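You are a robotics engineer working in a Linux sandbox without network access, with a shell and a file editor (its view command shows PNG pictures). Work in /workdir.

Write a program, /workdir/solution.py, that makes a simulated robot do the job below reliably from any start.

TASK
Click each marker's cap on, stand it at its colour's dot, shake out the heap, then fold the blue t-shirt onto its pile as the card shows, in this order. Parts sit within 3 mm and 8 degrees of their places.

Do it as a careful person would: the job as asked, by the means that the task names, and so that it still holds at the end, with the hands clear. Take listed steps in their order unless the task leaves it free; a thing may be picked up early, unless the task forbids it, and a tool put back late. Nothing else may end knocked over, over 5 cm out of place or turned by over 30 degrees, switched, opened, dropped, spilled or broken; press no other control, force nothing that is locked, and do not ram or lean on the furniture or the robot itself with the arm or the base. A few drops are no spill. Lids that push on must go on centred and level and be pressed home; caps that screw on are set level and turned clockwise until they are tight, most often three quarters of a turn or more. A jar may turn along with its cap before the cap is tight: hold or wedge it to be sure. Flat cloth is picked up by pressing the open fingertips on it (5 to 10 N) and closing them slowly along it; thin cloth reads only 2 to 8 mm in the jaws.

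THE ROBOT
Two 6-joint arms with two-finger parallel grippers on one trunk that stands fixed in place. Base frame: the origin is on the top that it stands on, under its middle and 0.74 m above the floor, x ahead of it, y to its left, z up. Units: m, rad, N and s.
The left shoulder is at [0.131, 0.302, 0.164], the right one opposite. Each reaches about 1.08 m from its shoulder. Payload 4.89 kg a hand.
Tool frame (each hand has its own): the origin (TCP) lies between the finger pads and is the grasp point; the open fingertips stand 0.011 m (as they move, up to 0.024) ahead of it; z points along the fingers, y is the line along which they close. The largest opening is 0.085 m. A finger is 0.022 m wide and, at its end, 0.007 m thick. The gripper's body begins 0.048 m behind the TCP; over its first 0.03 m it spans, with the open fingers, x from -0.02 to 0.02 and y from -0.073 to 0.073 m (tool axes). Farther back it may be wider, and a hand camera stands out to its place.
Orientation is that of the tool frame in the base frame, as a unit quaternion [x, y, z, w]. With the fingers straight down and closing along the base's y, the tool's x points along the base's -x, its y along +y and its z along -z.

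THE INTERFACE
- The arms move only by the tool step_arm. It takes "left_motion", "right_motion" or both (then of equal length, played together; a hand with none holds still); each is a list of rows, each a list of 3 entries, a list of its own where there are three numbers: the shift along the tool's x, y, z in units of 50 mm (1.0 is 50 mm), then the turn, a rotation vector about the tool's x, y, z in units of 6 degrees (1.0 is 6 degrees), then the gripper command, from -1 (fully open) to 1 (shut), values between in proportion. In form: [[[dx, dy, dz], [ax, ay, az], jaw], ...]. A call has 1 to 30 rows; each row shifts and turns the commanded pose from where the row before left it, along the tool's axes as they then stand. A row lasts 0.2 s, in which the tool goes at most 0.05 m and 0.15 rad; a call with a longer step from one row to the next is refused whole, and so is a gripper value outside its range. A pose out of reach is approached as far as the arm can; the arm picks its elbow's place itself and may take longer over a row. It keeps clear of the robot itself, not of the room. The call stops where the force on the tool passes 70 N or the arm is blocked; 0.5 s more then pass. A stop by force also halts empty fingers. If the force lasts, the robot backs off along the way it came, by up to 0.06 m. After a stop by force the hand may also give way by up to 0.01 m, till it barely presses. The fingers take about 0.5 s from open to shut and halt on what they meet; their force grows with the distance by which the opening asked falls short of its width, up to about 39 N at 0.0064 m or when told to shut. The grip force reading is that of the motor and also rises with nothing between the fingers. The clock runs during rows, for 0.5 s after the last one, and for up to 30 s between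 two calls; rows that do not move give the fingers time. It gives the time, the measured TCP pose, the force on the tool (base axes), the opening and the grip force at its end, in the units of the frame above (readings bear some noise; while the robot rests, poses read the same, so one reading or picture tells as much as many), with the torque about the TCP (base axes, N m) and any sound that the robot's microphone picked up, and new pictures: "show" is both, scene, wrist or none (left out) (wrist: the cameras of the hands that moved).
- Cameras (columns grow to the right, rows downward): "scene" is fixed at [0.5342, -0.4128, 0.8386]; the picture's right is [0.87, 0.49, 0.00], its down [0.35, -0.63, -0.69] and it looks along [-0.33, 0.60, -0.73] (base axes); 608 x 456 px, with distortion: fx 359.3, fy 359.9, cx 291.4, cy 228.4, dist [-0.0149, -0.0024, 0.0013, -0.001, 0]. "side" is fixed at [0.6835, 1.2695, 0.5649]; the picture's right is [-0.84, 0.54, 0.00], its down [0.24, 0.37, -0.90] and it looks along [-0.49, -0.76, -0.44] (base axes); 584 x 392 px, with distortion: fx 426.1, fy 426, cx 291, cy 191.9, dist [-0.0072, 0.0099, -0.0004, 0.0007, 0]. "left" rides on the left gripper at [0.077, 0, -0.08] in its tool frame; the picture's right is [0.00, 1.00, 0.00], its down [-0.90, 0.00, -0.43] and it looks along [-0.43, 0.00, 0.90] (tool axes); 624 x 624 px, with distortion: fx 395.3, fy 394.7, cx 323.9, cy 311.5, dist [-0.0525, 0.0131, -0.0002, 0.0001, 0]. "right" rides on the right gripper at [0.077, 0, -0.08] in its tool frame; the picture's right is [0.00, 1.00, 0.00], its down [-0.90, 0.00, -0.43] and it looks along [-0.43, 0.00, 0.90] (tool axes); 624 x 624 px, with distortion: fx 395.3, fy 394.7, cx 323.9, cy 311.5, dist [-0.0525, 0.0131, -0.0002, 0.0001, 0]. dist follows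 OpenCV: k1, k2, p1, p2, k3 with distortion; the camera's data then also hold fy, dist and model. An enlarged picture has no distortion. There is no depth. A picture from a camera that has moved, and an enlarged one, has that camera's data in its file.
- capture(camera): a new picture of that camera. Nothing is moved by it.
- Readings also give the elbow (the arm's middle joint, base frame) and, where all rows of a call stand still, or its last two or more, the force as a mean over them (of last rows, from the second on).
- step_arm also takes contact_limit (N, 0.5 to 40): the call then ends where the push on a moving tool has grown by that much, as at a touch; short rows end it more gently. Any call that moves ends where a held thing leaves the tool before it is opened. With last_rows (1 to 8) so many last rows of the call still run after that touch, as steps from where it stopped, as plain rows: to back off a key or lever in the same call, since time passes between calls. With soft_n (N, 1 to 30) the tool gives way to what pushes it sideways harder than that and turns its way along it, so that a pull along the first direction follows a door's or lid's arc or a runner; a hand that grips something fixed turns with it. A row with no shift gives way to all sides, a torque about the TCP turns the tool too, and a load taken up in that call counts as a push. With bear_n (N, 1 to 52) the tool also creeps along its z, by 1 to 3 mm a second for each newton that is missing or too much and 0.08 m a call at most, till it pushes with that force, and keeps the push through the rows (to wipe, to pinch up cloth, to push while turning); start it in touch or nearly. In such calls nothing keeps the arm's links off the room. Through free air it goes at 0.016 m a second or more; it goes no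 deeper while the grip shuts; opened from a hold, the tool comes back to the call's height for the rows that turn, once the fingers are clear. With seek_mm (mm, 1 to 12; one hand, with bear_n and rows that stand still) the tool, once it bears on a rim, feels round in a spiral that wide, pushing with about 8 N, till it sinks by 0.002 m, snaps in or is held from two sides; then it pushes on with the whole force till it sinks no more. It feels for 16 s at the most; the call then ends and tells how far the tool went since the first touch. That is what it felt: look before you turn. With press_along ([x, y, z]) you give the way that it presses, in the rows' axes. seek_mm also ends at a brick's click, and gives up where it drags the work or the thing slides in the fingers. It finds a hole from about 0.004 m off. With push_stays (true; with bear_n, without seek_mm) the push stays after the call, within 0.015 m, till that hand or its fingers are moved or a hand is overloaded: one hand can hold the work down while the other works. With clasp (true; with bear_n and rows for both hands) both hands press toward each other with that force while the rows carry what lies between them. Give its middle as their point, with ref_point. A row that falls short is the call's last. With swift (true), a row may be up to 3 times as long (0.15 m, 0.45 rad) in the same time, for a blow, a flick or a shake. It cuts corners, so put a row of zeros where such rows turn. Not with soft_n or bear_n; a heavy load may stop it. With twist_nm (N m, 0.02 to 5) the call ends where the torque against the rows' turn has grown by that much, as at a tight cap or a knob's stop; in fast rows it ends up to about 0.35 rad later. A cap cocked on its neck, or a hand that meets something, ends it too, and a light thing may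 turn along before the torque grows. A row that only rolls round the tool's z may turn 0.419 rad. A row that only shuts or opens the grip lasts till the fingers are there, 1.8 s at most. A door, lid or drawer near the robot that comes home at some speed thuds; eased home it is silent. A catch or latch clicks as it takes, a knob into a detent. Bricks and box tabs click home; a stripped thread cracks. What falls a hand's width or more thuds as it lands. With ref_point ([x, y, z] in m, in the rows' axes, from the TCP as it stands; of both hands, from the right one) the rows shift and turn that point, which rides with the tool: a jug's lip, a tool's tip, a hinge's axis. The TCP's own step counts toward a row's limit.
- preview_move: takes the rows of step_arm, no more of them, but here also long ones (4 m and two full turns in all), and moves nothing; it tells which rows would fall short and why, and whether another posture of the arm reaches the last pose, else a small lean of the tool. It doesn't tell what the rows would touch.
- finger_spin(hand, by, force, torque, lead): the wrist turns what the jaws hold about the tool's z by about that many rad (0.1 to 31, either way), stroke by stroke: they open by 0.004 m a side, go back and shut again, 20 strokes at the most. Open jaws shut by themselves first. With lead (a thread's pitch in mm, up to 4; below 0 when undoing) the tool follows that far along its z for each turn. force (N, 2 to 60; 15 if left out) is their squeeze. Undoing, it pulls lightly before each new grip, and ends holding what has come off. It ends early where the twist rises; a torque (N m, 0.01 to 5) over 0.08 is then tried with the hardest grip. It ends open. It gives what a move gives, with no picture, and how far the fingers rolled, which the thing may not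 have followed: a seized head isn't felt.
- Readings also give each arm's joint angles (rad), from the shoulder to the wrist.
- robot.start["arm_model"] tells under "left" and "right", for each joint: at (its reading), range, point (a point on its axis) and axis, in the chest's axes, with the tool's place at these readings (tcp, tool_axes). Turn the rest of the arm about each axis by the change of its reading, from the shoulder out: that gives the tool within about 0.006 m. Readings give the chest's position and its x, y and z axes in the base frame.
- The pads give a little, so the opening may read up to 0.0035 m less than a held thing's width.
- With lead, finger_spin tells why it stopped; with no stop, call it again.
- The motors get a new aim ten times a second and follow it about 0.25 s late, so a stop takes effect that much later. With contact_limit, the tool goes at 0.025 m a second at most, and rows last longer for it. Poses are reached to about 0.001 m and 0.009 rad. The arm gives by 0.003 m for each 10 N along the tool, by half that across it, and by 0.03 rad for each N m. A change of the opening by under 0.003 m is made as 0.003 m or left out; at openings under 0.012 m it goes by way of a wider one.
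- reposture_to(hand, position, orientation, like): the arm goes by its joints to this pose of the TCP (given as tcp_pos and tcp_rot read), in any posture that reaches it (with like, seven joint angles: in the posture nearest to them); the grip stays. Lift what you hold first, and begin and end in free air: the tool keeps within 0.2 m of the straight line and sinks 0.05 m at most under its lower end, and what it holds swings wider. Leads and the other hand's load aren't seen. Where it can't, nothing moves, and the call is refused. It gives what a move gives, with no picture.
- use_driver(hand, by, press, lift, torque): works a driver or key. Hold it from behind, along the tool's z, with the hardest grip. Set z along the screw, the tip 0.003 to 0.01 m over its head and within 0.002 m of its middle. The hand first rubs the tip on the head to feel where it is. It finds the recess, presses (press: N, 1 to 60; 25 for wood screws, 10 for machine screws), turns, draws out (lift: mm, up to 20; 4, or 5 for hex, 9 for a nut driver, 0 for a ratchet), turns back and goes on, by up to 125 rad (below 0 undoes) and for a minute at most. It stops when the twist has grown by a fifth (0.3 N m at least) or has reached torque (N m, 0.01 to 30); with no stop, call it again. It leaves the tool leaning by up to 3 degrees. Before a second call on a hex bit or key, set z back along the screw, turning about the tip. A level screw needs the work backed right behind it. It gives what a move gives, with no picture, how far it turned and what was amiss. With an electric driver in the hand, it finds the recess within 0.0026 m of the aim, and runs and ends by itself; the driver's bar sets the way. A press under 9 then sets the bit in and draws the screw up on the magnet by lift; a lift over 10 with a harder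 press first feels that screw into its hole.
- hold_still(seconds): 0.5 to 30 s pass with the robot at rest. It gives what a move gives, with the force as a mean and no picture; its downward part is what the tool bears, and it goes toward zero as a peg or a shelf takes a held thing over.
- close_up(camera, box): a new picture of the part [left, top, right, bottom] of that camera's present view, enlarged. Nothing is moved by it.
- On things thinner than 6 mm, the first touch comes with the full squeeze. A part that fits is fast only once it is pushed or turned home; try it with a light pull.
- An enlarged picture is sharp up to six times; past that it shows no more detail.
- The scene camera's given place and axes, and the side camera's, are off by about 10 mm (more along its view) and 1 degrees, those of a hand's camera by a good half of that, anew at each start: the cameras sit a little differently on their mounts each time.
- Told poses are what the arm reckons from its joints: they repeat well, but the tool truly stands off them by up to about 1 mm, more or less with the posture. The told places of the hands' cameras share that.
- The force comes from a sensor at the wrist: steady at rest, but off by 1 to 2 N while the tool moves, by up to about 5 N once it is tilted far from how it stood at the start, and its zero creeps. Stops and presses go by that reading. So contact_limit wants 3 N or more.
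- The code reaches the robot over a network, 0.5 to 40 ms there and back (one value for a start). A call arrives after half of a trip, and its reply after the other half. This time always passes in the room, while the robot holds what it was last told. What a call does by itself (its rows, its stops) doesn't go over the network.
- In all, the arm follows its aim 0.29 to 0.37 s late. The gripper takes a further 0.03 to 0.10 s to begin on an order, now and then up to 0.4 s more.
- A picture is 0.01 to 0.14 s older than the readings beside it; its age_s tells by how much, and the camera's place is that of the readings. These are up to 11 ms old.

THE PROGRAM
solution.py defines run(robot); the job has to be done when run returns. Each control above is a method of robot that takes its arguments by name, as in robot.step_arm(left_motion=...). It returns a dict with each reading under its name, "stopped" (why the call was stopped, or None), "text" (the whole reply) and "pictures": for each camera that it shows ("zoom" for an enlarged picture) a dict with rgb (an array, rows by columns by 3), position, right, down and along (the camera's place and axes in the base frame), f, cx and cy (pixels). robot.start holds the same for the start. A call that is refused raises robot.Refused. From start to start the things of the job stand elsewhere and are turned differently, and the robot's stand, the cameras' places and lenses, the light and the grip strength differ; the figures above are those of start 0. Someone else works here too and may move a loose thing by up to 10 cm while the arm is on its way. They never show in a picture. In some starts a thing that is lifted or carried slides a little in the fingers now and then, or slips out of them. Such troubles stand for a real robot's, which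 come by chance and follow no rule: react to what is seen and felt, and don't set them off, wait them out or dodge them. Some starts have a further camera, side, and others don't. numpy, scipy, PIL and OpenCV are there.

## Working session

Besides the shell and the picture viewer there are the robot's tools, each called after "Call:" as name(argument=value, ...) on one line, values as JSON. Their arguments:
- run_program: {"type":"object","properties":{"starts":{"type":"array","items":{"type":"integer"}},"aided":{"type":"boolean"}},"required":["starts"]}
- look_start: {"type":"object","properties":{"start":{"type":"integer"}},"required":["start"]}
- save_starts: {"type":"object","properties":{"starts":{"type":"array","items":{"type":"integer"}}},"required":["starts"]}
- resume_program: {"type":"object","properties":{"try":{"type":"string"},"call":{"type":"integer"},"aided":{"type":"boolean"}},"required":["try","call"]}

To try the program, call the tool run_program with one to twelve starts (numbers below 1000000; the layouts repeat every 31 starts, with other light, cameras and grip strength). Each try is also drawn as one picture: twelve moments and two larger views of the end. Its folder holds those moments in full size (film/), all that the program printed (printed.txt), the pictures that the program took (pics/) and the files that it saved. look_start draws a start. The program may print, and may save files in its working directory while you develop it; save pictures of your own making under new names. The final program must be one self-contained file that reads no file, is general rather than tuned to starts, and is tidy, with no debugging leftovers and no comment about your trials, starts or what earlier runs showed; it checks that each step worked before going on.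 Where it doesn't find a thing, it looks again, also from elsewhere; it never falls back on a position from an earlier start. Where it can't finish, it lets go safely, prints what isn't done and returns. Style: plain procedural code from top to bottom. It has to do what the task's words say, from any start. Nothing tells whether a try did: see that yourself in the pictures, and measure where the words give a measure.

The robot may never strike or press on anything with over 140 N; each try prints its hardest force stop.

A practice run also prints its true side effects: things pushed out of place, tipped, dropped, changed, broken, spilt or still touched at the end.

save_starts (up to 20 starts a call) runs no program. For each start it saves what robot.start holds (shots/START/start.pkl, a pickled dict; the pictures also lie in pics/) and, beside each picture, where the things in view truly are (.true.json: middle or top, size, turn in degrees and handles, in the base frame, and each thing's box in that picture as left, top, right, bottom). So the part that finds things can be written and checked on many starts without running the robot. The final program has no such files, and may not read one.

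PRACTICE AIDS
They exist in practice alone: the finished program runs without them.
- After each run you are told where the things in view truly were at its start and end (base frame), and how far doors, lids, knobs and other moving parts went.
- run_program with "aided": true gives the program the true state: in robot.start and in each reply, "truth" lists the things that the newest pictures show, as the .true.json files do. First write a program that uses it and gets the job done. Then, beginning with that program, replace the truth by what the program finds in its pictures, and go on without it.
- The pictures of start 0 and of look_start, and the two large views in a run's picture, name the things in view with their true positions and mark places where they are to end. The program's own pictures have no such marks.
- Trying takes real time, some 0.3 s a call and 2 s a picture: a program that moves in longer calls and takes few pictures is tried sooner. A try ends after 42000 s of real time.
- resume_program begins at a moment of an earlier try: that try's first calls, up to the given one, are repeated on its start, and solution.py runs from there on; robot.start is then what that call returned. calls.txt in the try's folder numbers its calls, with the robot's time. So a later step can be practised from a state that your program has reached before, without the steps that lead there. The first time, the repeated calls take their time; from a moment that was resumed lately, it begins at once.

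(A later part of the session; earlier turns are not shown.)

```bash
cd /workdir && cat src/cam.py src/dbg.py src/rods.py
```

```text
def view(picture, hand):
    """A hand camera's picture with its lens, its told place, and the tool's axes when it was taken."""
    u, _, vt = np.linalg.svd(np.column_stack([picture["right"], picture["down"], picture["along"]]))
    lens = np.array([[picture["f"], 0, picture["cx"]], [0, picture.get("fy", picture["f"]), picture["cy"]], [0, 0, 1.0]])
    v = {"hand": hand, "rgb": picture["rgb"], "lens": lens, "dist": np.array(picture.get("dist", np.zeros(5)), float),
         "told": (np.array(picture["position"], float), u @ vt)}
    return mounted(v, S["mount"][hand])


def mounted(v, mount):
    place, axes = v["told"]
    return dict(v, place=place + axes @ mount[:3], axes=axes @ cv2.Rodrigues(mount[3:])[0])


def snap(hand):
    return view(S["robot"].capture(camera=hand)["pictures"][hand], hand)


def project(v, points):
    local = (np.reshape(points, (-1, 3)) - v["place"]) @ v["axes"]
    xy = local[:, :2] / np.maximum(local[:, 2:], 1e-3)
    r2 = np.minimum((xy ** 2).sum(1, keepdims=True), 2.0)
    k1, k2, p1, p2, _ = v["dist"]
    x, y = xy[:, :1], xy[:, 1:]
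    xy = xy * (1 + k1 * r2 + k2 * r2 ** 2) + np.hstack([2 * p1 * x * y + p2 * (r2 + 2 * x * x), p1 * (r2 + 2 * y * y) + 2 * p2 * x * y]) * (r2 < 2)
    return xy * v["lens"][[0, 1], [0, 1]] + v["lens"][:2, 2]


def rays(v, pixels):
    n = cv2.undistortPoints(np.array(pixels, float).reshape(-1, 1, 2), v["lens"], v["dist"]).reshape(-1, 2)
    return np.column_stack([n, np.ones(len(n))]) @ v["axes"].T


def on_level(v, pixels, z):
    d = rays(v, pixels)
    return v["place"] + d * (z - v["place"][2]) / d[:, 2:]


def warp(v, grid, layer=None):
    """The picture, or a layer of its size, laid onto a grid of points; black where the picture ends."""
    uv = project(v, grid).reshape(*grid.shape[:2], 2).astype(np.float32)
    return cv2.remap(v["rgb"] if layer is None else layer, uv[..., 0], uv[..., 1], cv2.INTER_LINEAR)


def from_above(v, corner, size, z, cell):
    xs, ys = (corner[k] + cell * np.arange(round(size[k] / cell)) for k in (0, 1))
    return warp(v, np.stack(np.meshgrid(xs, ys, [z], indexing="ij"), -1)[:, :, 0]), None


def sample(v, points):
    return warp(v, np.reshape(points, (1, -1, 3)))[0].astype(float)


def aim(target, R, distance, across=0.0, up=0.0):
    """The tool pose from which its camera sees the target clear of the fingers."""
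    return np.array(target, float) - R @ (CAMERA + distance * unit([up - 0.17, across, 1])), R


def chroma(rgb):
    logs = np.log(np.asarray(rgb, np.float32) + 6)
    return logs[..., 0] - logs[..., 1], logs[..., 2] - logs[..., 1]


def tinted(rgb, colour):
    a, b = chroma(rgb)
    tests = {"red": (a + 0.6 * b > 0.45) & (b < 0.15), "yellow": (a + b < np.interp(rgb[..., 1], [180, 235], [-0.48, -0.28])) & (a > -0.1),
             "green": (a + 0.5 * b < -0.55) & (a < -0.2) & (b < -0.15), "purple": (b > 0.28) & (a > 0.12),
             "blue": (b > 0.08) & (b - a > 0.3) & (a < 0), "white": (np.abs(a - 0.03) < 0.13) & (np.abs(b + 0.04) < 0.2)}
    return tests[colour] & (np.max(rgb, axis=-1) > (70 if colour == "white" else 22))


def blobs(v, colour):
    """The pixels of each patch of that colour."""
    mask = ndimage.binary_opening(tinted(cv2.GaussianBlur(v["rgb"], (0, 0), 0.7), colour))
    labels, _ = ndimage.label(ndimage.binary_fill_holes(ndimage.binary_closing(mask)))
    found = [np.argwhere(labels[box] == k + 1)[:, ::-1] + [box[1].start, box[0].start] for k, box in enumerate(ndimage.find_objects(labels))]
    return [b for b in found if len(b) > 25]


def ring(centre, axis, radius, n=16):
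    u = unit(np.cross(axis, Z if abs(axis[2]) < 0.9 else X))
    t = np.arange(n)[:, None] * 2 * math.pi / n
    return centre + radius * (np.cos(t) * u + np.sin(t) * np.cross(axis, u))


def find_dots(v):
    """The pixel of each colour's dot: a small round patch on a white strip."""
    dots = {}
    for colour in COLOURS:
        for blob in blobs(v, colour):
            points = on_level(v, blob, BLOCK_TOP)
            middle, spread = points.mean(0), np.sqrt(np.linalg.eigvalsh(np.cov(points[:, :2].T)))
            whole = blob.min() > 1 and blob.max() < len(v["rgb"]) - 2
            if whole and 0.002 < spread[0] and spread[1] < min(0.0045, 1.25 * spread[0]):
                if tinted(sample(v, ring(middle, Z, 0.0095)), "white").mean() > 0.5:
                    dots[colour] = project(v, middle)[0]
    return dots


def fit_mounts(views):
    """Where the hand cameras truly sit and where the dots are, from several views of the dots."""
    seen = [(v, find_dots(v)) for v in views]
    first = [np.median([on_level(v, d[c], BLOCK_TOP)[0] for v, d in seen if c in d], axis=0) for c in COLOURS]

    def misses(x):
        mounts, dots = dict(zip(HANDS, x[:12].reshape(2, 6))), dict(zip(COLOURS, x[12:].reshape(4, 3)))
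        out = [(project(mounted(v, mounts[v["hand"]]), dots[c])[0] - d[c]) / 0.7 for v, d in seen for c in d]
        return np.concatenate(out + [x[:12] / np.tile([0.005, 0.005, 0.012] + [0.01] * 3, 2), (x[14::3] - BLOCK_TOP) / 0.001])

    fit = least_squares(misses, np.r_[np.zeros(12), np.ravel(first)], x_scale=0.01, loss="soft_l1", f_scale=2.0)
    S["mount"] = dict(zip(HANDS, fit.x[:12].reshape(2, 6)))
    S["dots"] = dict(zip(COLOURS, fit.x[12:].reshape(4, 3)))
    return float(np.sqrt(np.mean(fit.fun ** 2)))

import time as _time, os as _os, re as _re, builtins as _b
_T0 = _time.time()
_m = _re.search(r"start(\d+)", _os.getcwd())
START = int(_m.group(1)) if _m else int(_os.environ.get("START", 0))
np.set_printoptions(precision=3, suppress=True, linewidth=200)
_LOG = open("log.txt", "w") if _m else None


def print(*a, **k):
    _b.print(*a, file=_LOG, flush=True)


def say(tag=""):
    r = S["last"]
    print(f"[{tag}] t={r['time']} wall={_time.time() - _T0:.0f}", *[f"| {h[0]} {np.round(r[h + '_tcp_pos'], 3).tolist()} F{r[h + '_contact_force']} w{r[h + '_gripper_width']:.4f}" for h in HANDS])


def shot(*cams):
    out = None
    for c in cams:
        r = S["robot"].capture(camera=c)
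        for t in r.get("truth") or []:
            if t["name"] == "blue t-shirt":
                out = t
    if out:
        print("   truth", out["own_corners"], out["neck"], out["lies_open"], out["top_z"])
    return out


_call = call


def call(name, **kw):
    r = _call(name, **kw)
    extra = [l for l in r["text"].splitlines() if not _re.match(r"(time|left_|right_|chest|stopped in row|left joints|right joints|head pan|stops so far)", l)]
    if extra and _LOG:
        print("   ##", name, " | ".join(extra)[:300], [np.round(np.r_[r[h + "_tcp_pos"], r[h + "_tcp_rot"]], 3).tolist() for h in HANDS] if "meet" in r["text"] else "")
    return r


import pickle as _pickle
_count = [0]
_snap = snap
TRUTH = [None]


def snap(hand, tag=""):
    r = S["robot"].capture(camera=hand)
    v = view(r["pictures"][hand], hand)
    t = [t for t in r.get("truth") or [] if t["name"] == "blue t-shirt"]
    TRUTH[0] = t[0] if t else None
    if tag:
        _count[0] += 1
        if t:
            print("   truth", tag, t[0].get("own_corners"), t[0].get("neck"), t[0].get("lies_open"), t[0].get("top_z"))
        if _LOG:
            _pickle.dump(dict(v=v, truth=TRUTH[0], shift=S["shift"], poses={h: pose(h) for h in HANDS}, all=r.get("truth")), open(f"v{_count[0]:02d}_{tag}.pkl", "wb"))
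    return v


def fake_markers():
    for colour in COLOURS:
        S["rods"][colour, "standing"] = dict(kind="standing", colour=colour, length=0.142, centre=at(S["dots"][colour] - 0.0283 * X, 0.088), axis=Z)


def quick_setup():
    if _LOG:
        set_up_cameras()
    else:
        T = {t["name"]: t for t in S["robot"].start["truth"]}
        S["shift"] = at(np.array(T["class board"]["centre"][:2]) - [0.285, -0.002], 0)
        S["table"] = np.array([[-0.33, -0.63], [0.52, 0.80]]) + S["shift"][:2]
        S["dots"] = {c: vec(0.1475, 0.048 + 0.04 * k, 0.049) + S["shift"] for k, c in enumerate(COLOURS)}
        park("left"); park("right")
    fake_markers()


def keep(tag, views):
    _count[0] += 1
    t = TRUTH[0]
    say(tag)
    if t:
        print("   truth", tag, {k: v for k, v in t.items() if k not in ("name", "box", "centre")})
    if _LOG:
        _pickle.dump(dict(views=views, v=views[0], truth=t, shift=S["shift"], mount=S["mount"], poses={h: pose(h) for h in HANDS}), open(f"v{_count[0]:02d}_{tag}.pkl", "wb"))


def resume_setup(path):
    d = _pickle.load(open("/workdir/runs/" + path, "rb"))
    S["shift"] = d["shift"]
    S["table"] = np.array([[-0.33, -0.63], [0.52, 0.80]]) + S["shift"][:2]
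    for v in d["views"]:
        place, axes = v["told"]
        S["mount"][v["hand"]] = np.r_[axes.T @ (v["place"] - place), cv2.Rodrigues(axes.T @ v["axes"])[0].ravel()]
    S["mount"].update(d.get("mount", {}))
    S["dots"] = {c: vec(0.1475, 0.048 + 0.04 * k, 0.049) + S["shift"] for k, c in enumerate(COLOURS)}
    fake_markers()
    pretend_slid()
    for h in HANDS:
        S["jaw"][h] = 1.0 if opening(h) < 0.012 else jaw_of(opening(h))


def pretend_slid():
    S["block moved"] = -Y * max(0, S["shift"][1] - 0.01 - S["shift"][0] / 3)
    for rod in S["rods"].values():
        rod["centre"] = rod["centre"] + S["block moved"]


_FILM = []


def film(tag, cams=HANDS, box=(130, 190, 520, 580)):
    if not _LOG or not cams:
        return
    for c in sorted(cams, key=str):
        if c in HANDS:
            im = S["robot"].capture(camera=c)["pictures"][c]["rgb"][box[1]:box[3], box[0]:box[2]]
        else:
            im = S["robot"].close_up(camera=c[0], box=list(c[1]))["pictures"]["zoom"]["rgb"]
        im = cv2.resize(np.ascontiguousarray(im[:, :, ::-1]), (260, 260), interpolation=cv2.INTER_AREA)
        cv2.putText(im, f"{tag} {c[0]}"[:30], (3, 14), 0, 0.45, (0, 255, 255), 1)
        _FILM.append(im)
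    n = 6
    rows = _FILM + [np.zeros_like(_FILM[0])] * (-len(_FILM) % n)
    cv2.imwrite("sheet.png", np.vstack([np.hstack(rows[i:i + n]) for i in range(0, len(rows), n)]))


RUN = int(_re.search(r"runs/(\d+)", _os.getcwd()).group(1)) if _m else int(_os.environ.get("RUN", 0))


def old_map(path, z=0.003):
    resume_setup(path)
    return cloth_map(_pickle.load(open("/workdir/runs/" + path, "rb"))["views"], z)


def guarded(f):
    try:
        f()
    except Exception as e:
        import traceback
        print("CRASH", traceback.format_exc()[-700:])
        say("end")


def truth(tag, hand="left"):
    snap(hand)
    t = TRUTH[0]
    print("   truth", tag, *(f"{h[0]} {tip_of(h)} {lean_of(h).round()}" for h in HANDS), *([t["own_corners"][:2], t["neck"], t["top_z"]] if t else []))


def oblique():
    approach({"right": lookout("right", vec(0.35, 0.081, 0.06) + S["shift"], 0.36, (100, 120, 80), ASIDE, (65, 55))})
    v = snap("right")
    if _LOG:
        cv2.imwrite("oblique.png", v["rgb"][:, :, ::-1])


def more_views(tag):
    views = []
    for heading, tilt in [(180, 25), (150, 12), (105, 25)]:
        approach({"right": lookout("right", vec(0.35, 0.081, 0.06) + S["shift"], 0.33, (heading, heading + 15), ASIDE, (tilt, tilt + 10))})
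        views.append(glance("right", False))
    keep(tag, views)


LENGTHS = {"cap": 0.042, "marker": 0.100, "capped": 0.142}
RADIUS = 0.0091
COMPASS = np.array([flat(k * math.pi / 12)[:2] for k in range(24)]).T


def ends(rod):
    return rod["centre"] - rod["axis"] * rod["length"] / 2, rod["centre"] + rod["axis"] * rod["length"] / 2


def outline_miss(v, blob, a, b):
    """By how many pixels the patch reaches past the outline of a rod from a to b, in each direction."""
    axis = unit(b - a)
    miss = (blob @ COMPASS).max(0) - (project(v, np.vstack([ring(a, axis, RADIUS), ring(b, axis, RADIUS)])) @ COMPASS).max(0)
    return miss - 0.8 * np.clip(miss.mean(), -2.0, 0.5)


def fit_rod(sights, middle, axis, length):
    """The lying or standing rod whose outline best matches the patches in these views, and the miss that is left, in metres."""
    def rod(x):
        return {"centre": x[:3], "axis": spin(Z, x[3]) @ axis, "length": x[4] if axis[2] == 0 else length}

    def misses(x):
        return np.concatenate([outline_miss(v, blob, *ends(rod(x))) * np.linalg.norm(middle - v["place"]) / v["lens"][0, 0] for v, blob in sights])

    fit = least_squares(misses, np.r_[middle, 0, length], x_scale=[0.01, 0.01, 0.01, 0.3, 0.01], max_nfev=25)
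    return dict(rod(fit.x), miss=np.sqrt(np.mean(fit.fun ** 2)))


def hulls(v, colour):
    whole = [b for b in blobs(v, colour) if b.min() > 1 and b.max() < len(v["rgb"]) - 2]
    return [cv2.convexHull(b.astype(np.int32))[:, 0].astype(float) for b in whole]


def guess(v, hull, z):
    points = on_level(v, hull, z)
    (x, y), sides, angle = cv2.minAreaRect((points[:, :2] * 1000).astype(np.float32))
    return vec(x, y, z * 1000) / 1000, flat((angle + 90 * (sides[1] > sides[0])) * DEG), max(sides) / 1000, min(sides) / 1000


def find_rods(views):
    """Caps, markers and capped markers that lie about, by colour and kind; a marker's axis points to its tip."""
    rods = {}
    for colour in COLOURS:
        seen = [[(v, h, *guess(v, h, 0.018)) for h in hulls(v, colour)] for v in views]
        seen = [[s for s in group if 0.016 < s[4] < 0.18 and 0.012 < s[5] < 0.04] for group in seen]
        for one, two in itertools.combinations(seen, 2):
            for first, second in itertools.product(one, two):
                middle, axis, length = first[2:5]
                if unit(middle - first[0]["place"]) @ unit(middle - second[0]["place"]) > 0.98:
                    continue
                if np.linalg.norm(middle - second[2]) > 0.025 or abs(length - second[4]) > 0.04:
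                    continue
                tries = [(middle, axis, length - 0.004)] + [(at(middle, 0.03), -Z, LENGTHS["cap"])] * (length < 0.06)
                rod = min((fit_rod([first[:2], second[:2]], *t) for t in tries), key=lambda r: r["miss"] + 0.1 * max(0, 0.036 - r["length"]))
                kind = min(LENGTHS, key=lambda k: abs(LENGTHS[k] - rod["length"]))
                rod["miss"] += 0.1 * abs(LENGTHS[kind] - rod["length"])
                if rod["miss"] < rods.get((colour, kind), {"miss": 0.002})["miss"] and 0.002 < rod["centre"][2] < 0.04:
                    rods[colour, kind] = settle(dict(rod, colour=colour, kind=kind, length=LENGTHS[kind]), [first[0], second[0]])
    return rods


def settle(rod, views):
    """The rod set exactly on what bears it, and turned so that its axis points to the tip or the cap."""
    floor = 0.009 if on_board(rod["centre"], 0.002) else 0.0
    rest = floor + (rod["length"] / 2 if rod["axis"][2] else 0.008 if rod["kind"] == "marker" else 0.009)
    rod["level"] = abs(rod["centre"][2] - rest) < 0.005
    if rod["level"]:
        rod["centre"] = at(rod["centre"], rest)
    if rod["kind"] == "marker":
        beyond = np.linspace(0.054, 0.066, 7)[:, None] * rod["axis"]
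        tint = [sum(np.hypot(*chroma(sample(v, rod["centre"] + side * beyond))).mean() for v in views) for side in (1, -1)]
        rod["axis"] = rod["axis"] * (1 if tint[0] < tint[1] else -1)
    if rod["kind"] == "capped" and rod["axis"] @ S["laid"].get(rod["colour"], Y) < 0:
        rod["axis"] = -rod["axis"]
    return rod


def on_board(p, margin):
    return np.all(np.abs(p[:2] - S["shift"][:2] - [0.285, -0.002]) < np.array([0.2, 0.215]) + margin)


def refit(v, rod):
    """The rod's place in one more view, or None if it isn't there."""
    def placed(x):
        return dict(rod, centre=rod["centre"] + at(x, 0), axis=spin(Z, x[2]) @ rod["axis"])

    scale = np.linalg.norm(rod["centre"] - v["place"]) / v["lens"][0, 0]
    for hull in hulls(v, rod["colour"]):
        offset = guess(v, hull, rod["centre"][2])[0] - rod["centre"]
        if np.linalg.norm(offset) < 0.02:
            fit = least_squares(lambda x: outline_miss(v, hull, *ends(placed(x))) * scale, at(offset, 0), x_scale=[0.01, 0.01, 0.3], max_nfev=25)
            if np.sqrt(np.mean(fit.fun ** 2)) < 0.0015:
                return placed(fit.x)
    return None
```

```bash
cd /workdir && cat src/markers.py src/y3.py
```

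```text
PARK = {"left": (vec(0.34, 0.72, 0.32), tool(180, 0)), "right": (vec(0.50, -0.30, 0.30), tool(180, 0))}


def hover_over(p, R):
    return p - 0.045 * R[:, 2] + 0.03 * Z, R


def look_from(hand, target, choices, distance=0.3):
    """A picture of the target from the first of these (heading, tilt) choices that the arm has room for."""
    for heading, tilt in choices:
        p, R = aim(target, tool(heading, tilt), distance)
        if room(hand, p, R) > 0.012:
            travel(hand, p, R, OPEN, high=0.12)
            return [snap(hand)]
    return []


def park(hand):
    travel(hand, *PARK[hand], high=0.12)


def set_up_cameras():
    """Finds the marker block and measures, from its dots, how both hand cameras sit."""
    park("left")
    for place in [(0.42, -0.03, 0.40), (0.36, 0.10, 0.34), (0.40, -0.12, 0.34)]:
        travel("right", vec(*place), tool(180, 24))
        views = [snap("right")]
        dots = find_dots(views[0])
        if len(dots) == len(COLOURS):
            break
    else:
        raise Stuck("the marker block's dots aren't found")
    middle = on_level(views[0], list(dots.values()), BLOCK_TOP).mean(0)
    for hand, turn, start in (("right", 1, 180), ("left", -1, 155)):
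        S["table"] = np.array([[-0.33, -0.63], [0.52, 0.80]]) + middle[:2] - [0.1475, 0.108]
        for heading, tilt, distance, across in [(0, 12, 0.30, 0), (0, 45, 0.22, 0), (-55, 30, 0.21, 0.15), (5, 28, 0.24, -0.3)]:
            p, R = aim(middle, tool(start + turn * heading, tilt), distance, across, 0.1)
            if room(hand, p, R) > 0.005:
                travel(hand, p, R)
                views.append(snap(hand))
        park(hand)
    if fit_mounts(views) > 1.5:
        raise Stuck("the views of the dots don't agree")
    S["shift"] = at(np.mean(list(S["dots"].values()), axis=0) - [0.1475, 0.108, 0], 0)
    S["table"] = np.array([[-0.33, -0.63], [0.52, 0.80]]) + S["shift"][:2]


def survey(colours):
    """Looks over the board, from more and more sides, till each of these colours' marker and cap are found."""
    ways = [((0.33, -0.10), 180, 22, 0.36), ((0.15, -0.12), 180, 10, 0.33), ((0.30, -0.12), 215, 38, 0.30), ((0.15, -0.12), 140, 35, 0.30),
            ((0.05, -0.04), 140, 12, 0.30), ((0.05, -0.04), 200, 30, 0.34), ((0.05, -0.17), 190, 30, 0.30), ((0.05, -0.02), 100, 25, 0.30),
            ((0.35, -0.28), 200, 15, 0.35), ((0.35, -0.28), 150, 40, 0.35), ((0.35, 0.15), 140, 15, 0.35), ((0.35, 0.15), 190, 40, 0.35)]
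    views = []
    park("left")
    for k, (target, heading, tilt, distance) in enumerate(ways):
        views += look_from("right", at(target, 0.02) + S["shift"], [(heading + d, tilt + e) for e in (0, 15) for d in (0, -20, 20, -40)], distance)
        if k >= 3 and k % 2:
            S["rods"] = {key: rod for key, rod in S["rods"].items() if rod["kind"] == "standing"} | find_rods(views)
            print("survey", k, *[f"\n   {key} {r['centre']} {r['axis']} {r['miss']:.4f} {r['level']}" for key, r in S["rods"].items()])
            if all((c, "capped") in S["rods"] or {(c, "cap"), (c, "marker")} <= set(S["rods"]) for c in colours):
                return


def grasps(rod, hand, spots, leans, lengthwise=False):
    """Ways to take the rod at these spots along it, with the fingers along each lean: (clearance, place, axes, opening)."""
    found = []
    for z, spot, side in itertools.product(leans, spots, (1, -1)):
        if abs(z @ rod["axis"]) > (0.3 if lengthwise else 0.85):
            continue
        across = unit(np.cross(z, rod["axis"]))
        R = frame(z - (z @ rod["axis"]) * rod["axis"], side * rod["axis"]) if lengthwise else frame(z, side * across)
        point = rod["centre"] + spot * (across if lengthwise else rod["axis"])
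        size = rod["length"] if lengthwise else 0.0185
        free = min(room(hand, *pose_) for pose_ in [(point - 0.017 * R[:, 2], R), hover_over(point - 0.017 * R[:, 2], R)])
        slant = abs(R[:, 2] @ rod["axis"])
        for depth, gap in itertools.product((0.016, 0.012, 0.009, 0.0078, 0.0068) if free > 0.004 else (), (0.008, 0.003)):
            p = point - (tip_ahead(size) - 0.0036 - (depth - 0.0036 - 0.0074 * slant) / math.sqrt(1 - slant ** 2)) * R[:, 2]
            near = min(clutter(*hand_balls(p, R, w), but=[(rod["colour"], rod["kind"])]) for w in (size, size + 2 * gap))
            if near > 0.001:
                found.append((min(free, 0.03) / 3 + min(depth, 0.009) + gap + 0.008 * -R[2, 2] - 0.3 * abs(spot - spots[0]), p, R, size + 2 * gap))
                break
    return sorted(found, key=lambda g: -g[0])


def lean(heading, tilt):
    return tool(heading, tilt)[:, 2]


def pick(hand, rod, p, R, width):
    """Takes the rod; gives its middle and axis in the tool's axes, or None if it isn't in the fingers."""
    travel(hand, *hover_over(p, R), max(width, 0.04), high=0.10)
    seen = refit(snap(hand), rod)
    if seen is None:
        print("not there")
        return None
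    turn = spin(Z, math.atan2(np.cross(rod["axis"], seen["axis"])[2], rod["axis"] @ seen["axis"]))
    p, R = seen["centre"] + turn @ (p - rod["centre"]), turn @ R
    print("pick", hand, rod["colour"], rod["kind"], "moved", seen["centre"] - rod["centre"], "z", R[:, 2], "x", R[:, 0], width)
    go({hand: (p - 0.03 * R[:, 2], R, width), "rows": 3})
    reply = go({hand: (p, R), "step": 0.005}, contact_limit=5)
    if reply["stopped"] and np.linalg.norm(pose(hand)[0] - p) > 0.003:
        go({hand: hover_over(p, R)})
        return None
    grip(hand, 0.0)
    q, Q = pose(hand)
    go({hand: (q + 0.015 * Z, Q), "step": 0.008}, {hand: (at(q, max(0.085, q[2] + 0.02)), Q)})
    say("lifted")
    del S["rods"][rod["colour"], rod["kind"]]
    if not holds(hand):
        grip(hand, 0.04)
        return None
    centre = Q.T @ (seen["centre"] - q)
    return dict(rod, centre=centre * [1, 0, 1], axis=Q.T @ seen["axis"])


def grip(hand, width):
    go({hand: (*pose(hand), width)})


def holds(hand):
    return opening(hand) > 0.01


def holding(held, centre, axis, roll=0.0):
    """The tool pose that gives the held rod this middle and axis, with the fingers rolled by so much from their steepest."""
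    mine = frame(held["axis"], Z if abs(held["axis"][2]) < 0.99 else X)
    R = spin(axis, roll * DEG) @ frame(axis, -Z if abs(axis[2]) < 0.99 else X) @ mine.T
    return centre - R @ held["centre"], R


def rod_balls(rod):
    a, b = ends(rod)
    return np.linspace(a, b + 0.03 * rod["axis"] * (rod["kind"] == "marker"), 8), np.full(8, 0.0095)


def lay_down(hand, held, wish=None):
    """Puts the held rod down flat where there is room, as near as can be to the wished (middle, axis)."""
    best = (-np.inf,)
    spots = [(vec(x, y, 0) + S["shift"], flat(a * DEG)) for x in (0.15, 0.19, 0.23, 0.285, 0.34, 0.395, 0.45) for y in (-0.16, -0.115, -0.07) for a in range(0, 360, 45)]
    for k, (spot, axis) in enumerate([wish] * (wish is not None) + spots):
        rod = dict(held, centre=at(spot, 0.0192), axis=axis)
        p, R = holding(held, rod["centre"], axis)
        centres, radii = rod_balls(rod)
        space = clutter(centres + 0.004 * Z, radii), clutter(*hand_balls(p + 0.003 * Z, R, opening(hand) + 0.012))
        if min(space) > 0.0:
            wide = min(clutter(centres + 0.012 * Z, radii + 0.0), 0.012) + min([np.linalg.norm(r["centre"] - spot) for r in S["rods"].values()] + [0.07])
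            free = min(room(hand, p, R), room(hand, at(hover_over(p, R)[0], 0.11), R))
            both = min(free, 0.03) + min(np.linalg.norm((spot - ARM_BASE)[:2]), 0.33) / 2
            score = wide + both + (wish is not None and k == 0)
            if free > 0.005 and score > best[0]:
                best = (score, p, R, rod)
    if len(best) == 1:
        raise Stuck("there is no room to put a thing down")
    _, p, R, rod = best
    travel(hand, p + 0.02 * Z, R, high=0.085)
    go({hand: (p - 0.002 * Z, R), "step": 0.004}, contact_limit=3)
    say("laid")
    grip(hand, opening(hand) + 0.014)
    go({hand: (pose(hand)[0] - 0.03 * R[:, 2], R)}, {hand: (at(hover_over(p, R)[0], 0.11), R)})
    S["rods"][rod["colour"], rod["kind"]] = dict(rod, level=True)
    S["laid"][rod["colour"]] = rod["axis"]


def take_cap(colour):
    """The cap in a hand, held across: (hand, cap), or None where it first had to be moved or was missed."""
    rod = S["rods"][colour, "cap"]
    leans = [lean(h, t) for t in (0, 15, 30, 45, 57) for h in range(0, 360, 30 if t else 360)]
    for hand, lengthwise in itertools.product(("right", "left"), (False, True)[:1 + (rod["axis"][2] == 0)]):
        ways = grasps(rod, hand, (0, 0.006, -0.006), leans, lengthwise)
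        if ways:
            held = pick(hand, rod, *ways[0][1:])
            if held and (lengthwise or not rod["level"]):
                lay_down(hand, held)
                return None
            return held and (hand, held)
    raise Stuck(f"the {colour} cap can't be reached")


def meeting(cap_hand, cap, marker):
    """Where the two hands bring cap and marker together: the joint's place, the marker's way, and each hand's roll."""
    joint, hand = vec(0.34, -0.11, 0.085) + S["shift"], OTHER[cap_hand]
    best = (-np.inf,)
    for heading, mine, theirs in itertools.product(range(0, 360, 30), (-40, -20, 0, 20, 40), (-40, -20, 0, 20, 40)):
        way = flat(heading * DEG)
        if way[1] * (1 if hand == "left" else -1) > 0.01:
            continue
        a, b = holding(marker, joint - 0.05 * way, way, mine), holding(cap, joint + 0.021 * way, -way, theirs)
        score = min(room(hand, *a, b), room(cap_hand, *b, a), 0.05) - 0.0001 * (abs(mine) + abs(theirs))
        if score > best[0]:
            (c, r), (d, s) = hand_balls(*a, 0.03), hand_balls(*b, 0.04)
            score = min(score, (np.linalg.norm(c[:, None] - d[None], axis=2) - r[:, None] - s[None]).min(), 3 * clutter(c, r), 3 * clutter(d, s),
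                        room(cap_hand, b[0] + 0.06 * way, b[1], a))
            best = max(best, (score, way, a, b), key=lambda m: m[0])
    print("meeting", best[0], best[1], best[2][1][:, 2], best[3][1][:, 2])
    return best[1:]


def click_cap(colour):
    taken = take_cap(colour)
    if not taken:
        return False
    cap_hand, cap = taken
    hand = OTHER[cap_hand]
    v = snap(cap_hand)
    cap["axis"] = cap["axis"] * mouth_side(v, cap_hand, cap)
    rod = S["rods"][colour, "marker"]
    step_aside(cap_hand)
    ways = grasps(rod, hand, (-0.015,), [-Z])
    marker = pick(hand, rod, *ways[0][1:])
    assert marker
    for turn in range(2):
        way, a, b = meeting(cap_hand, cap, marker)
        travel(hand, *a, high=0.085)
        travel(cap_hand, b[0] + 0.045 * way, b[1], high=0.085)
        r = go({cap_hand: (b[0] - 0.004 * way, b[1]), "step": 0.004}, contact_limit=4)
        say("touch"); print("short by", (pose(cap_hand)[0] - b[0]) @ way)
        if (pose(cap_hand)[0] - b[0]) @ way < 0.02:
            break
        go({cap_hand: (b[0] + 0.07 * way, b[1])})
        step_aside(cap_hand)
        cap["axis"] = -cap["axis"]
    base = pose(cap_hand)[0]
    out = []
    for k in range(1, 13):
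        r = go({cap_hand: (pose(cap_hand)[0] - 0.002 * way, b[1])}) if MODE == 0 else call("step_arm", **{cap_hand + "_motion": [[[0, 0, 0], [0, 0, 0], 1.0]] * 8}, bear_n=10 + 5 * k, press_along=(b[1].T @ -way).tolist())
        out.append(f"{force(cap_hand) @ way:.0f}/{force(hand) @ way:.0f}N {1000 * (pose(cap_hand)[0] - pose(hand)[0] - b[0] + a[0]) @ way:.1f}" + ("SNAP" if r.get("heard") else ""))
        if r.get("heard") or (MODE and k > 6):
            break
    print("PUSH", colour, S["last"][hand + "_grip_force"], *out, sep=" | ")
    go({cap_hand: (pose(cap_hand)[0] + 0.004 * way, b[1])})
    grip(cap_hand, 0.035)
    p, R = pose(cap_hand)
    go({cap_hand: (p - 0.05 * R[:, 2], R)})
    step_aside(cap_hand)
    capped = dict(marker, kind="capped", length=LENGTHS["capped"], centre=marker["centre"] + 0.021 * marker["axis"])
    lay_down(hand, capped, (rod["centre"] + 0.021 * rod["axis"], rod["axis"]))
    step_aside(hand)
    return True


def step_aside(hand):
    travel(hand, vec(0.47, -0.39, 0.10) + S["shift"] if hand == "right" else vec(0.48, 0.33, 0.10), tool(180, 0), high=0.085)


def mouth_side(v, hand, cap):
    """1 if the held cap's axis points to its mouth, else -1: the end that faces the camera is either a plain disc or a ring."""
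    p, R = pose(hand)
    centre, axis = p + R @ cap["centre"], R @ cap["axis"]
    side = 1 if axis @ (v["place"] - centre) > 0 else -1
    plain = []
    for slide in np.linspace(-0.004, 0.004, 9):
        end = centre + side * axis * (0.021 + slide)
        disc = sample(v, np.vstack([ring(end, axis, r) for r in (0.002, 0.004, 0.0055, 0.007)]))
        beyond = sample(v, ring(end + side * axis * 0.003, axis, 0.0091))
        plain.append((tinted(disc, cap["colour"]).mean(), tinted(beyond, cap["colour"]).mean(), np.log(disc.max(1) + 6).std()))
    print("mouth", side, *[f"{a:.2f}/{b:.2f}/{c:.3f}" for a, b, c in plain])
    return -side if min([c for a, b, c in plain if a > 0.95 and b < 0.7] + [1]) < 0.06 else side


def stand(colour):
    rod, hand = S["rods"][colour, "capped"], "right"
    hole = S["dots"][colour] - 0.0283 * X
    best = (-np.inf,)
    for tilt in (40, 30):
        for score, p, R, width in grasps(rod, hand, (0.02, 0.035), [unit(-Z - math.tan(tilt * DEG) * rod["axis"])]):
            held = dict(rod, centre=R.T @ (rod["centre"] - p), axis=R.T @ rod["axis"])
            for roll in range(0, 360, 15):
                q, Q = holding(held, at(hole, 0.015 + 0.071), Z, roll)
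                free = min(room(hand, q, Q), room(hand, q + 0.06 * Z, Q), 3 * clutter(*hand_balls(q, Q, 0.026)), 0.04)
                best = max(best, (free + score / 10, p, R, width, roll), key=lambda b: b[0])
    print("stand", colour, best[0], best[4])
    held = pick(hand, rod, *best[1:4])
    if not held:
        return False
    q, Q = holding(held, at(hole, BLOCK_TOP + 0.071), Z, best[4])
    p, R = pose(hand)
    travel(hand, at(p, 0.19), R)
    travel(hand, q + 0.04 * Z + 0.05 * unit(at(-Q[:, 2], 0)), Q)
    go({hand: (q + 0.025 * Z, Q)}, {hand: (q + 0.005 * Z, Q), "step": 0.01})
    snap(hand)
    go({hand: (q - 0.02 * Z, Q), "step": 0.003}, contact_limit=3)
    say("touch"); print("sunk", q - pose(hand)[0])
    if q[2] - pose(hand)[0][2] < 0.008:
        r = call("step_arm", **{hand + "_motion": [[[0, 0, 0], [0, 0, 0], 1.0]] * 3}, bear_n=6, seek_mm=4, press_along=(Q.T @ -Z).tolist())
        say("seek"); print("sunk", q - pose(hand)[0])
        snap(hand)
    p, Q = pose(hand)
    go({hand: (at(p, q[2] - 0.045), Q), "step": 0.004}, contact_limit=4)
    say("down"); print("sunk", q - pose(hand)[0])
    grip(hand, 0.026)
    p, Q = pose(hand)
    go({hand: (p + 0.04 * unit(at(-Q[:, 2], 0)), Q), "step": 0.015}, {hand: (at(p + 0.09 * unit(at(-Q[:, 2], 0)), 0.18), Q)})
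    S["rods"][colour, "standing"] = dict(rod, kind="standing", centre=at(hole, 0.085), axis=Z)
    return True


def slide_block(by):
    end = S["dots"]["red"] - vec(0.0205, 0.012, 0.024)
    R = tool(270, -35)
    p = end - 0.008 * R[:, 2]
    print("room", room("right", p, R), room("right", p + by, R))
    travel("right", p - 0.06 * R[:, 2], R, OPEN, high=0.10)
    go(right=(p, R), step=0.01, contact_limit=5); say("at block")
    grip("right", 0.064); say("gripped")
    go(right=(p + by, R), step=0.005, contact_limit=12); say("slid")
    grip("right", OPEN)
    go(right=(pose("right")[0] - 0.07 * R[:, 2], R))


def run(robot):
    global MODE
    MODE = START % 2
    begin(robot)
    try:
        set_up_cameras()
        survey(COLOURS)
        for colour in COLOURS:
            for attempt in range(3):
                try:
                    if click_cap(colour):
                        break
                except Stuck as e:
                    print("STUCK", e)
                    if holds("left") and opening("left") < 0.02 or holds("right") and opening("right") < 0.02:
                        raise
                    break
                survey([colour])
        travel("left", vec(0.0, 0.80, 0.30), tool(250, 0))
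        slide_block(vec(0, -0.09, 0))
        look_from("right", at(S["dots"]["yellow"], 0.06), [(170, 30)])
    except Exception as e:
        import traceback
        print("CRASH", traceback.format_exc()[-600:])
```

```bash
cd /workdir && cat src/cloth.py src/see.py
```

```text
FILM = set()  #D
LAYER = 0.0008
LEANS = np.array([(heading, tilt) for heading in range(0, 360, 20) for tilt in (-30, -15, 0, 15, 30, 45, 58)], float)


def fingers_at(point, R, width=0.0):
    """The tool's place at which the lowest edge of the fingertips is at the point."""
    return np.array(point, float) - R[..., 2] * tip_ahead(width) + R[..., 0] * 0.011 * np.clip(R[..., 2:, 0] / 0.25, -1, 1)


def tip_of(hand):
    p, R = pose(hand)
    return p - fingers_at(np.zeros(3), R, opening(hand))


def lean_of(hand):
    R = pose(hand)[1]
    return np.array([math.atan2(-R[0, 1], R[1, 1]) / DEG + 180, math.asin(R[2, 0]) / DEG])


def options(hand, point, leans, sway):
    """The poses with these leans that bring the fingertips to the point and leave the arm room."""
    R = sway @ Rot.from_euler("ZY", leans * [1, -1], degrees=True).as_matrix() @ tool()
    p = fingers_at(point, R)
    roll, margin, spheres = arm(hand, p, R)
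    table = {"p": p, "R": R, "roll": roll, "spheres": spheres, "free": gaps(margin, spheres), "lean": leans}
    return {key: column[table["free"] > 0.003] for key, column in table.items()}


def cramp(gap):
    return (np.maximum(0.03 - gap, 0) / 0.012) ** 4


def plan(given, closing=None, slant=0.0, spacing=0.09):
    """Legs of tool poses that take each hand's fingertips along its track, with room for both arms. A track's points are (x, y, z)
    or (x, y, z, degrees by which the hand has turned). The hands go on from where they are; or, given the ways in which their fingers
    should close at the second point, they begin at the first."""
    tracks = {h: np.array([np.r_[point, 0][:4] for point in [tip_of(h)] * (closing is None) + list(t)]) for h, t in given.items()}
    lengths = np.max([np.linalg.norm(np.diff(t, axis=0) * [1, 1, 1, 0.002], axis=1) for t in tracks.values()], axis=0)
    marks = np.r_[0, np.cumsum(np.maximum(np.ceil(lengths / spacing), 1))].astype(int)
    points = {h: np.transpose([np.interp(np.arange(marks[-1] + 1), marks, column) for column in t.T]) for h, t in tracks.items()}
    stages, total = [], 0
    for k in range(marks[-1] + 1):
        stage, cost = {}, {}
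        for hand in HANDS:
            if hand not in tracks or (k == 0 and closing is None):
                p, R = pose(hand)
                roll, _, spheres = arm(hand, p[None], R[None])
                stage[hand] = {"p": p[None], "R": R[None], "roll": roll, "spheres": spheres, "free": np.ones(1), "lean": lean_of(hand)[None], "turned": 0}
            else:
                first = lean_of(hand)[0] if closing is None else math.atan2(closing[hand][1], closing[hand][0]) / DEG + 90
                sway = spin(np.cross(Z, closing[hand]), slant) if closing and k <= marks[1] else np.eye(3)
                stage[hand] = options(hand, points[hand][k, :3], LEANS + [first + points[hand][k, 3], 0], sway) | {"turned": points[hand][k, 3]}
            if not len(stage[hand]["p"]):
                raise Stuck("an arm can't reach the shirt")
            cost[hand] = cramp(stage[hand]["free"]) + 0.3 * (stage[hand]["lean"][:, 1] / 30) ** 2
            if hand in tracks and k > 0:
                cost[hand] = cost[hand] + 8 * np.sin((stage[hand]["lean"][:, 0] - first - points[hand][k, 3]) * DEG) ** 2
            if k == marks[1] and hand in (closing or ()):
                cost[hand] = cost[hand] + 2 * (stage[hand]["lean"][:, 1] / 30) ** 2 + 20 * np.cross(stage[hand]["R"][:, :, 1], closing[hand])[:, 2] ** 2
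        gap = np.array([apart(spheres, stage["right"]["spheres"]) for spheres in stage["left"]["spheres"]])
        here = cost["left"][:, None] + cost["right"] + cramp(gap) + 1e6 * (gap < 0.003) * (k > 0 or closing is not None)
        for hand in HANDS * (k > 0):
            now, before = stage[hand], stages[-1][hand]
            change = np.abs((now["lean"] - before["lean"][:, None] - [now["turned"] - before["turned"], 0] + 180) % 360 - 180) / [20, 15]
            jump = (change.max(-1) > 1.6) | (np.abs(now["roll"] - before["roll"][:, None]) > 2)
            ways = total[:, None, :] + (2 * (change ** 2).sum(-1) + 1e6 * jump)[:, :, None]
            now["from"], total = ways.argmin(0).T, ways.min(0).T
        total = total + here
        stages.append(stage)
    i, j = np.unravel_index(total.argmin(), total.shape)
    poses = []
    for stage in stages[::-1]:
        poses.insert(0, {h: (stage[h]["p"][n], stage[h]["R"][n]) for h, n in zip(HANDS, (i, j))})
        if "from" in stage["left"]:
            j = stage["right"]["from"][i, j]
            i = stage["left"]["from"][j, i]
    between = [arm(h, *stacked([q for a, b in zip(poses, poses[1:]) for q in line(a[h], b[h], 3)]))[2] for h in HANDS]
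    if spacing > 0.04 and (total.min() >= 1e6 or apart(*between).min() < 0.003):
        return plan(given, closing, slant, 0.03)
    if total.min() >= 1e6:
        raise Stuck("the arms have no room for a move with the shirt")
    S["plan cost"] = total.min()  #D
    return [[{h: stop[h] for h in tracks} for stop in poses[a:b]] for a, b in zip(np.r_[0, marks[:-1] + 1], marks + 1)][closing is None:]


def follow(legs, step=0.048, **kw):
    """Plays planned legs with the shirt in hand."""
    reply = go(*sum(legs, []), step=step, **kw)
    if any(opening(h) < LAYER for h in legs[0][0]):
        raise Stuck("the shirt slipped out of the fingers")
    return reply


def stroked(track, stroke):
    """The track with two more points: to stroke the edge flat once it is let go, and to rise from it."""
    end = np.r_[track[-1], 0][:4]
    return list(track) + [end + np.r_[stroke, 0], end + np.r_[stroke + 0.07 * Z, 0]]


def lay(legs, step=0.035):
    """Carries the shirt along all but the last two legs, opens the fingers and goes on along those."""
    *carry, stroke, rise = legs
    follow(carry, step)
    film("over", FILM)  #D
    opened = {h: (0.7 * p + 0.3 * stroke[-1][h][0], R, 0.028) for h, (p, R) in carry[-1][-1].items()}
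    go(opened | {"rows": 3}, stroke[-1] | {"step": 0.012}, *rise)


def press(poses, width, push):
    """Lowers the open fingertips to these poses and presses them on the cloth."""
    go(*({h: (p + 0.011 / R[2, 2] * R[:, 2] + above * Z, R, width) for h, (p, R) in poses.items()} | {"step": step} for above, step in [(0.016, 0.035), (0, 0.009)]))
    go({h: pose(h) for h in poses} | {"rows": 3}, bear_n=push)


def slide(moves):
    """Presses on the cloth and draws it along the table; each hand has its spot, its shift and the way along which its fingers stand."""
    hover, down, _ = plan({h: [spot + 0.07 * Z, spot, spot + shift] for h, (spot, shift, _) in moves.items()}, {h: way for h, (_, _, way) in moves.items()})
    approach({h: (p, R, 0.02) for h, (p, R) in hover[0].items()})
    press(down[-1], 0.02, V["slide"])
    go({h: (pose(h)[0] + shift, pose(h)[1]) for h, (_, shift, _) in moves.items()}, step=0.008, bear_n=V["slide"])
    say("slide " + " ".join(f"{h[0]}{lean_of(h).round()} {moves[h][1][:2]}" for h in moves))  #D
    release(0.02, moves)


def take(closing, width, layers):
    """Closes the fingertips along the cloth on which they press. A thick edge is pinned by the inner finger
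    while the outer one sweeps it up; the hand then leans so that the outer one stays down."""
    film("on", FILM & set(closing))  #D
    widths, thickness = np.r_[np.linspace(width, 0.015, 2 + int(width / 0.0125)), 0, 0], layers * LAYER
    steps, rows = -np.diff(np.maximum(widths, thickness)) * (layers > 4), {}
    for hand, out in closing.items():
        R, S["jaw"][hand] = pose(hand)[1], 1.0
        turn = R.T @ np.cross(Z, out) * thickness * (1 / 0.024 - 1 / width) / (width - thickness) / (6 * DEG)
        rows[hand + "_motion"] = [[(-R.T @ out * step / 2 / 0.05).tolist(), (turn * step).tolist(), jaw_of(w)] for step, w in zip(steps, widths[1:])]
    call("step_arm", **rows, bear_n=10)
    film("took", FILM & set(closing))  #D


def pinch(tracks, closing, width=0.028, layers=2):
    """Pinches so many layers at the cloth's edge, at the first point of each hand's track, and farther in if it gets too few.
    The fingers close along the given ways out of the cloth. Gives the legs that are planned from there on."""
    hover, down, *legs = plan({h: [t[0] + 0.07 * Z] + t for h, t in tracks.items()}, closing, (layers > 2) * layers * LAYER / max(width, 0.048))
    approach({h: (p, R, width) for h, (p, R) in hover[0].items()})
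    for farther in (0, 0.004, 0.009):
        wide = min(width + farther, OPEN)
        if farther:
            release(0.02, closing)
        press({h: (down[-1][h][0] - farther * out, down[-1][h][1]) for h, out in closing.items()}, wide, 10)
        take(closing, wide, layers)
        say("pinch " + " ".join(f"{h[0]}{lean_of(h).round()}" for h in tracks) + f" cost {S['plan cost']:.0f}")  #D
        closing = {h: out for h, out in closing.items() if opening(h) < (0.65 * layers + 0.4) * LAYER}
        if not closing:
            return legs
    raise Stuck("the fingers didn't get hold of the shirt")


def release(width, hands):
    go({h: (*pose(h), width) for h in hands} | {"rows": 3}, {h: (pose(h)[0] + 0.05 * (tip_of(h)[2] < 0.12) * Z, pose(h)[1]) for h in hands} | {"step": 0.026})


def shake(hands, size, n):
    now = {h: pose(h) for h in hands}
    follow([[{h: (p - Z * down, R) for h, (p, R) in now.items()} for down in [size, 0] * n + [0, 0]]], step=0.14, swift=True)


def lookout(hand, target, distance, headings, other=None, tilts=(8, 18, 28, 40, 55, 70)):
    """The steepest pose with room from which the hand's camera sees the target."""
    for tilt, heading in itertools.product(tilts, headings):
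        p, R = aim(target, tool(heading, tilt), distance)
        if room(hand, p, R, other) > 0.015:
            return p, R, OPEN
    raise Stuck("there is no room to look at the shirt")


CELL = 0.002
CORNER, CELLS = np.array([-0.3, -0.35]), (500, 800)
HALF_SHIRT = np.array([(0, 0), (0, 0.17), (0.28, 0.175), (0.268, 0.21), (0.359, 0.274), (0.438, 0.152), (0.473, 0.074), (0.486, 0.06), (0.476, 0)])


def hidden_in(v, pile):
    """Where in the picture the robot, or the pile, hides what lies on the table."""
    hidden = np.zeros(v["rgb"].shape[:2], np.uint8)
    for hand, side in zip(HANDS, (-1, 1)):
        foot = np.array([at(ARM_BASE * side, z) * [side, 1, 1] for z in (0.03, 0.1, 0.17)])
        for centres, radii in [(arm(hand, *pose(hand))[2], ARM_RADII), hand_balls(*pose(hand), opening(hand)), (foot, np.full(3, 0.072))]:
            for pixel, depth, radius in zip(project(v, centres), (centres - v["place"]) @ v["axes"][:, 2], radii):
                if depth > 1.5 * radius and np.abs(pixel).max() < 2000:
                    cv2.circle(hidden, pixel.astype(int).tolist(), int(6 + 1.12 * v["lens"][0, 0] * radius / depth), 1, -1)
    corners = np.array(list(itertools.product(*(boxes()[4] + [[-0.012], [0.012]]).T)))
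    if pile and ((corners - v["place"]) @ v["axes"][:, 2]).min() > 0.02:
        cv2.fillConvexPoly(hidden, cv2.convexHull(project(v, corners).astype(np.int32)), 1)
    return hidden


def glance(hand, pile=True):
    v = snap(hand)
    return dict(v, hidden=hidden_in(v, pile))


def is_blue(rgb):
    a, b = chroma(cv2.GaussianBlur(rgb, (0, 0), 0.8))
    return (b > 0.10) & (b - a > 0.28) & (a < 0.02) & (rgb.max(-1) > 20)


def cloth_map(views, z, limits=(-np.inf, np.inf)):
    """The shirt as seen from above at the level z, within limits in y: which cells are seen, and how far each lies outside its outline."""
    grid = np.dstack([*(CORNER[:, None, None] + CELL * np.indices(CELLS)), np.full(CELLS, z)])
    rgb, seen = np.zeros((*CELLS, 3), np.uint8), np.zeros(CELLS, bool)
    for v in views:
        new = warp(v, grid, 255 - 255 * v["hidden"]) == 255
        rgb[new & ~seen], seen = warp(v, grid)[new & ~seen], seen | new
    distance, nearest = ndimage.distance_transform_edt(~seen, return_indices=True)
    blue = is_blue(rgb[tuple(nearest)]) & (distance < 0.03 / CELL) & (limits[0] < grid[..., 1]) & (grid[..., 1] < limits[1])
    labels, count = ndimage.label(ndimage.binary_opening(ndimage.binary_fill_holes(ndimage.binary_closing(blue, iterations=2))))
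    areas = ndimage.sum(seen, labels, range(1, count + 1)) * CELL ** 2
    if not count or areas.max() < 0.004:
        return None
    body = labels == 1 + areas.argmax()
    outside = np.where(body, 0.5 - ndimage.distance_transform_edt(body), ndimage.distance_transform_edt(~body) - 0.5) * CELL
    return {"rgb": rgb, "seen": seen, "body": body & seen, "outside": outside, "points": CORNER + CELL * np.argwhere(body & seen)}


def read(m, layer, points):
    return ndimage.map_coordinates(m[layer].astype(np.float32, copy=False), ((np.asarray(points)[..., :2] - CORNER) / CELL).T, order=1, mode="nearest")


def on_shirt(lie, u, w, z=0.0):
    """The point that lies u up from the middle of the hem and w to its right, for a shirt that lies at (x, y, angle)."""
    return at(lie, z) + np.multiply.outer(u, flat(lie[2])) + np.multiply.outer(w, flat(lie[2] - math.pi / 2))


def in_shirt(lie, points):
    offset = np.asarray(points)[..., :2] - lie[:2]
    return offset @ flat(lie[2])[:2], offset @ flat(lie[2] - math.pi / 2)[:2]


def outline(sides):
    """Points (u, w) along these sides of the flat shirt, a centimetre apart, and the way out from each."""
    legs = [(np.linspace(a, b, math.ceil(np.linalg.norm(b - a) / 0.01), endpoint=False), unit((b - a)[::-1] * [-1, 1])) for a, b in zip(HALF_SHIRT, HALF_SHIRT[1:])]
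    edge, out = np.vstack([points for points, _ in legs]), np.vstack([np.tile(way, (len(points), 1)) for points, way in legs])
    return np.vstack([edge * [1, s] for s in sides]), np.vstack([out * [1, s] for s in sides])


def refine(m, lie, edge):
    """The lie near this one at which the edge best follows the shirt's outline, and the misses at those of its points that are seen."""
    seen = read(m, "seen", on_shirt(lie, *edge.T)) > 0.5
    fit = least_squares(lambda x: read(m, "outside", on_shirt(x, *edge[seen].T)), lie, x_scale=[1, 1, 4], diff_step=1e-3, loss="cauchy", f_scale=0.005, max_nfev=30)
    return fit.x, np.where(seen, read(m, "outside", on_shirt(fit.x, *edge.T)), np.nan)


def match(m, edge, out):
    """The lie, anywhere and at any angle, at which the edge best follows the shirt's outline, and its misses."""
    low, high = ((m["points"].min(0) - 0.05 - CORNER) / CELL).astype(int).clip(0), ((m["points"].max(0) + 0.05 - CORNER) / CELL).astype(int)
    signs = np.where(m["body"], 1.0, -1.0 * m["seen"])[low[0]:high[0]:2, low[1]:high[1]:2].astype(np.float32)
    middle, best = edge.mean(0), (-np.inf,)
    for angle in np.arange(0, 360, 5) * DEG:
        kernel = np.zeros((181, 181), np.float32)
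        for offset in (-0.03, -0.016, -0.006, 0.006, 0.016):
            cells = np.round(on_shirt((0, 0, angle), *(edge - middle + offset * out).T)[:, :2] / (2 * CELL)).astype(int) + 90
            np.add.at(kernel, tuple(cells.T), 1 if offset < 0 else -1.5)
        scores = cv2.filter2D(np.pad(signs, 1, constant_values=-1), -1, kernel, borderType=cv2.BORDER_REPLICATE)[1:-1, 1:-1]
        place = CORNER + CELL * (low + 2 * np.array(np.unravel_index(scores.argmax(), scores.shape)))
        best = max(best, (scores.max(), np.r_[on_shirt((*place, angle), *-middle)[:2], angle]), key=lambda b: b[0])
    return refine(m, best[1], edge)


def agreement(misses, within):
    """The share of an edge that lies so near the outline, where unseen points count half."""
    unseen = np.isnan(misses)
    return ((np.abs(misses[~unseen]) < within).sum() + 0.5 * unseen.sum()) / len(misses)


def side_piece(side):
    edge, out = outline([side])
    part = (np.abs(edge[:, 1]) > 0.1) & (edge[:, 0] > 0.02)
    return edge[part], out[part]


def find_print(m):
    """The middle of the yellow and red print on the shirt's front; None if it doesn't show."""
    a, b = chroma(m["rgb"])
    cells = np.argwhere(m["body"] & (m["outside"] < -0.008) & (b - a < np.median((b - a)[m["body"]]) - 0.7))
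    return CORNER + CELL * cells.mean(0) if len(cells) * CELL ** 2 > 0.0004 else None


def relief(views, grid):
    """The cloth's height over a millimetre grid: the level at which the views agree best on its grain."""
    grains, levels, scores = [], np.arange(0.02, 0.125, 0.001), []
    for v in views:
        light = np.log(v["rgb"].sum(-1, dtype=np.float32) + 20)
        grain = cv2.GaussianBlur(light, (0, 0), 0.8) - cv2.GaussianBlur(light, (0, 0), 3)
        grains.append(grain / np.sqrt(cv2.GaussianBlur(grain ** 2, (0, 0), 4) + 1e-6) * (1 - v["hidden"]))
    for z in levels:
        laid = np.array([warp(v, grid + z * Z, grain) for v, grain in zip(views, grains)])
        scores.append(cv2.GaussianBlur(laid.sum(0) ** 2 - (laid ** 2).sum(0), (0, 0), 5))
    return ndimage.median_filter(levels[np.argmax(scores, axis=0)], 11)


def find_collar(m, lie):
    """The lie near this one at which the shirt's neck follows the outline, and how well it does."""
    edge, out = outline([1, -1])
    neck = np.abs(edge[:, 1]) < 0.085
    edge, neck = edge[neck & (edge[:, 0] > 0.4)], on_shirt(lie, 0.476, 0)
    best = (np.inf,)
    for angle in lie[2] + np.arange(-14, 15, 2) * DEG:
        origins = on_shirt((*neck[:2], angle), *np.meshgrid(np.arange(-0.06, 0.061, 0.003) - 0.476, np.arange(-0.04, 0.041, 0.003))).reshape(-1, 1, 3)
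        misses = read(m, "outside", (origins + on_shirt((0, 0, angle), *edge.T)).reshape(-1, 3)).reshape(len(origins), -1)
        scores = np.minimum(np.abs(misses), 0.01).mean(1) + 0.002 * (angle - lie[2]) ** 2
        best = min(best, (scores.min(), np.r_[origins[scores.argmin(), 0, :2], angle]), key=lambda b: b[0])
    return best[1], best[0]
```

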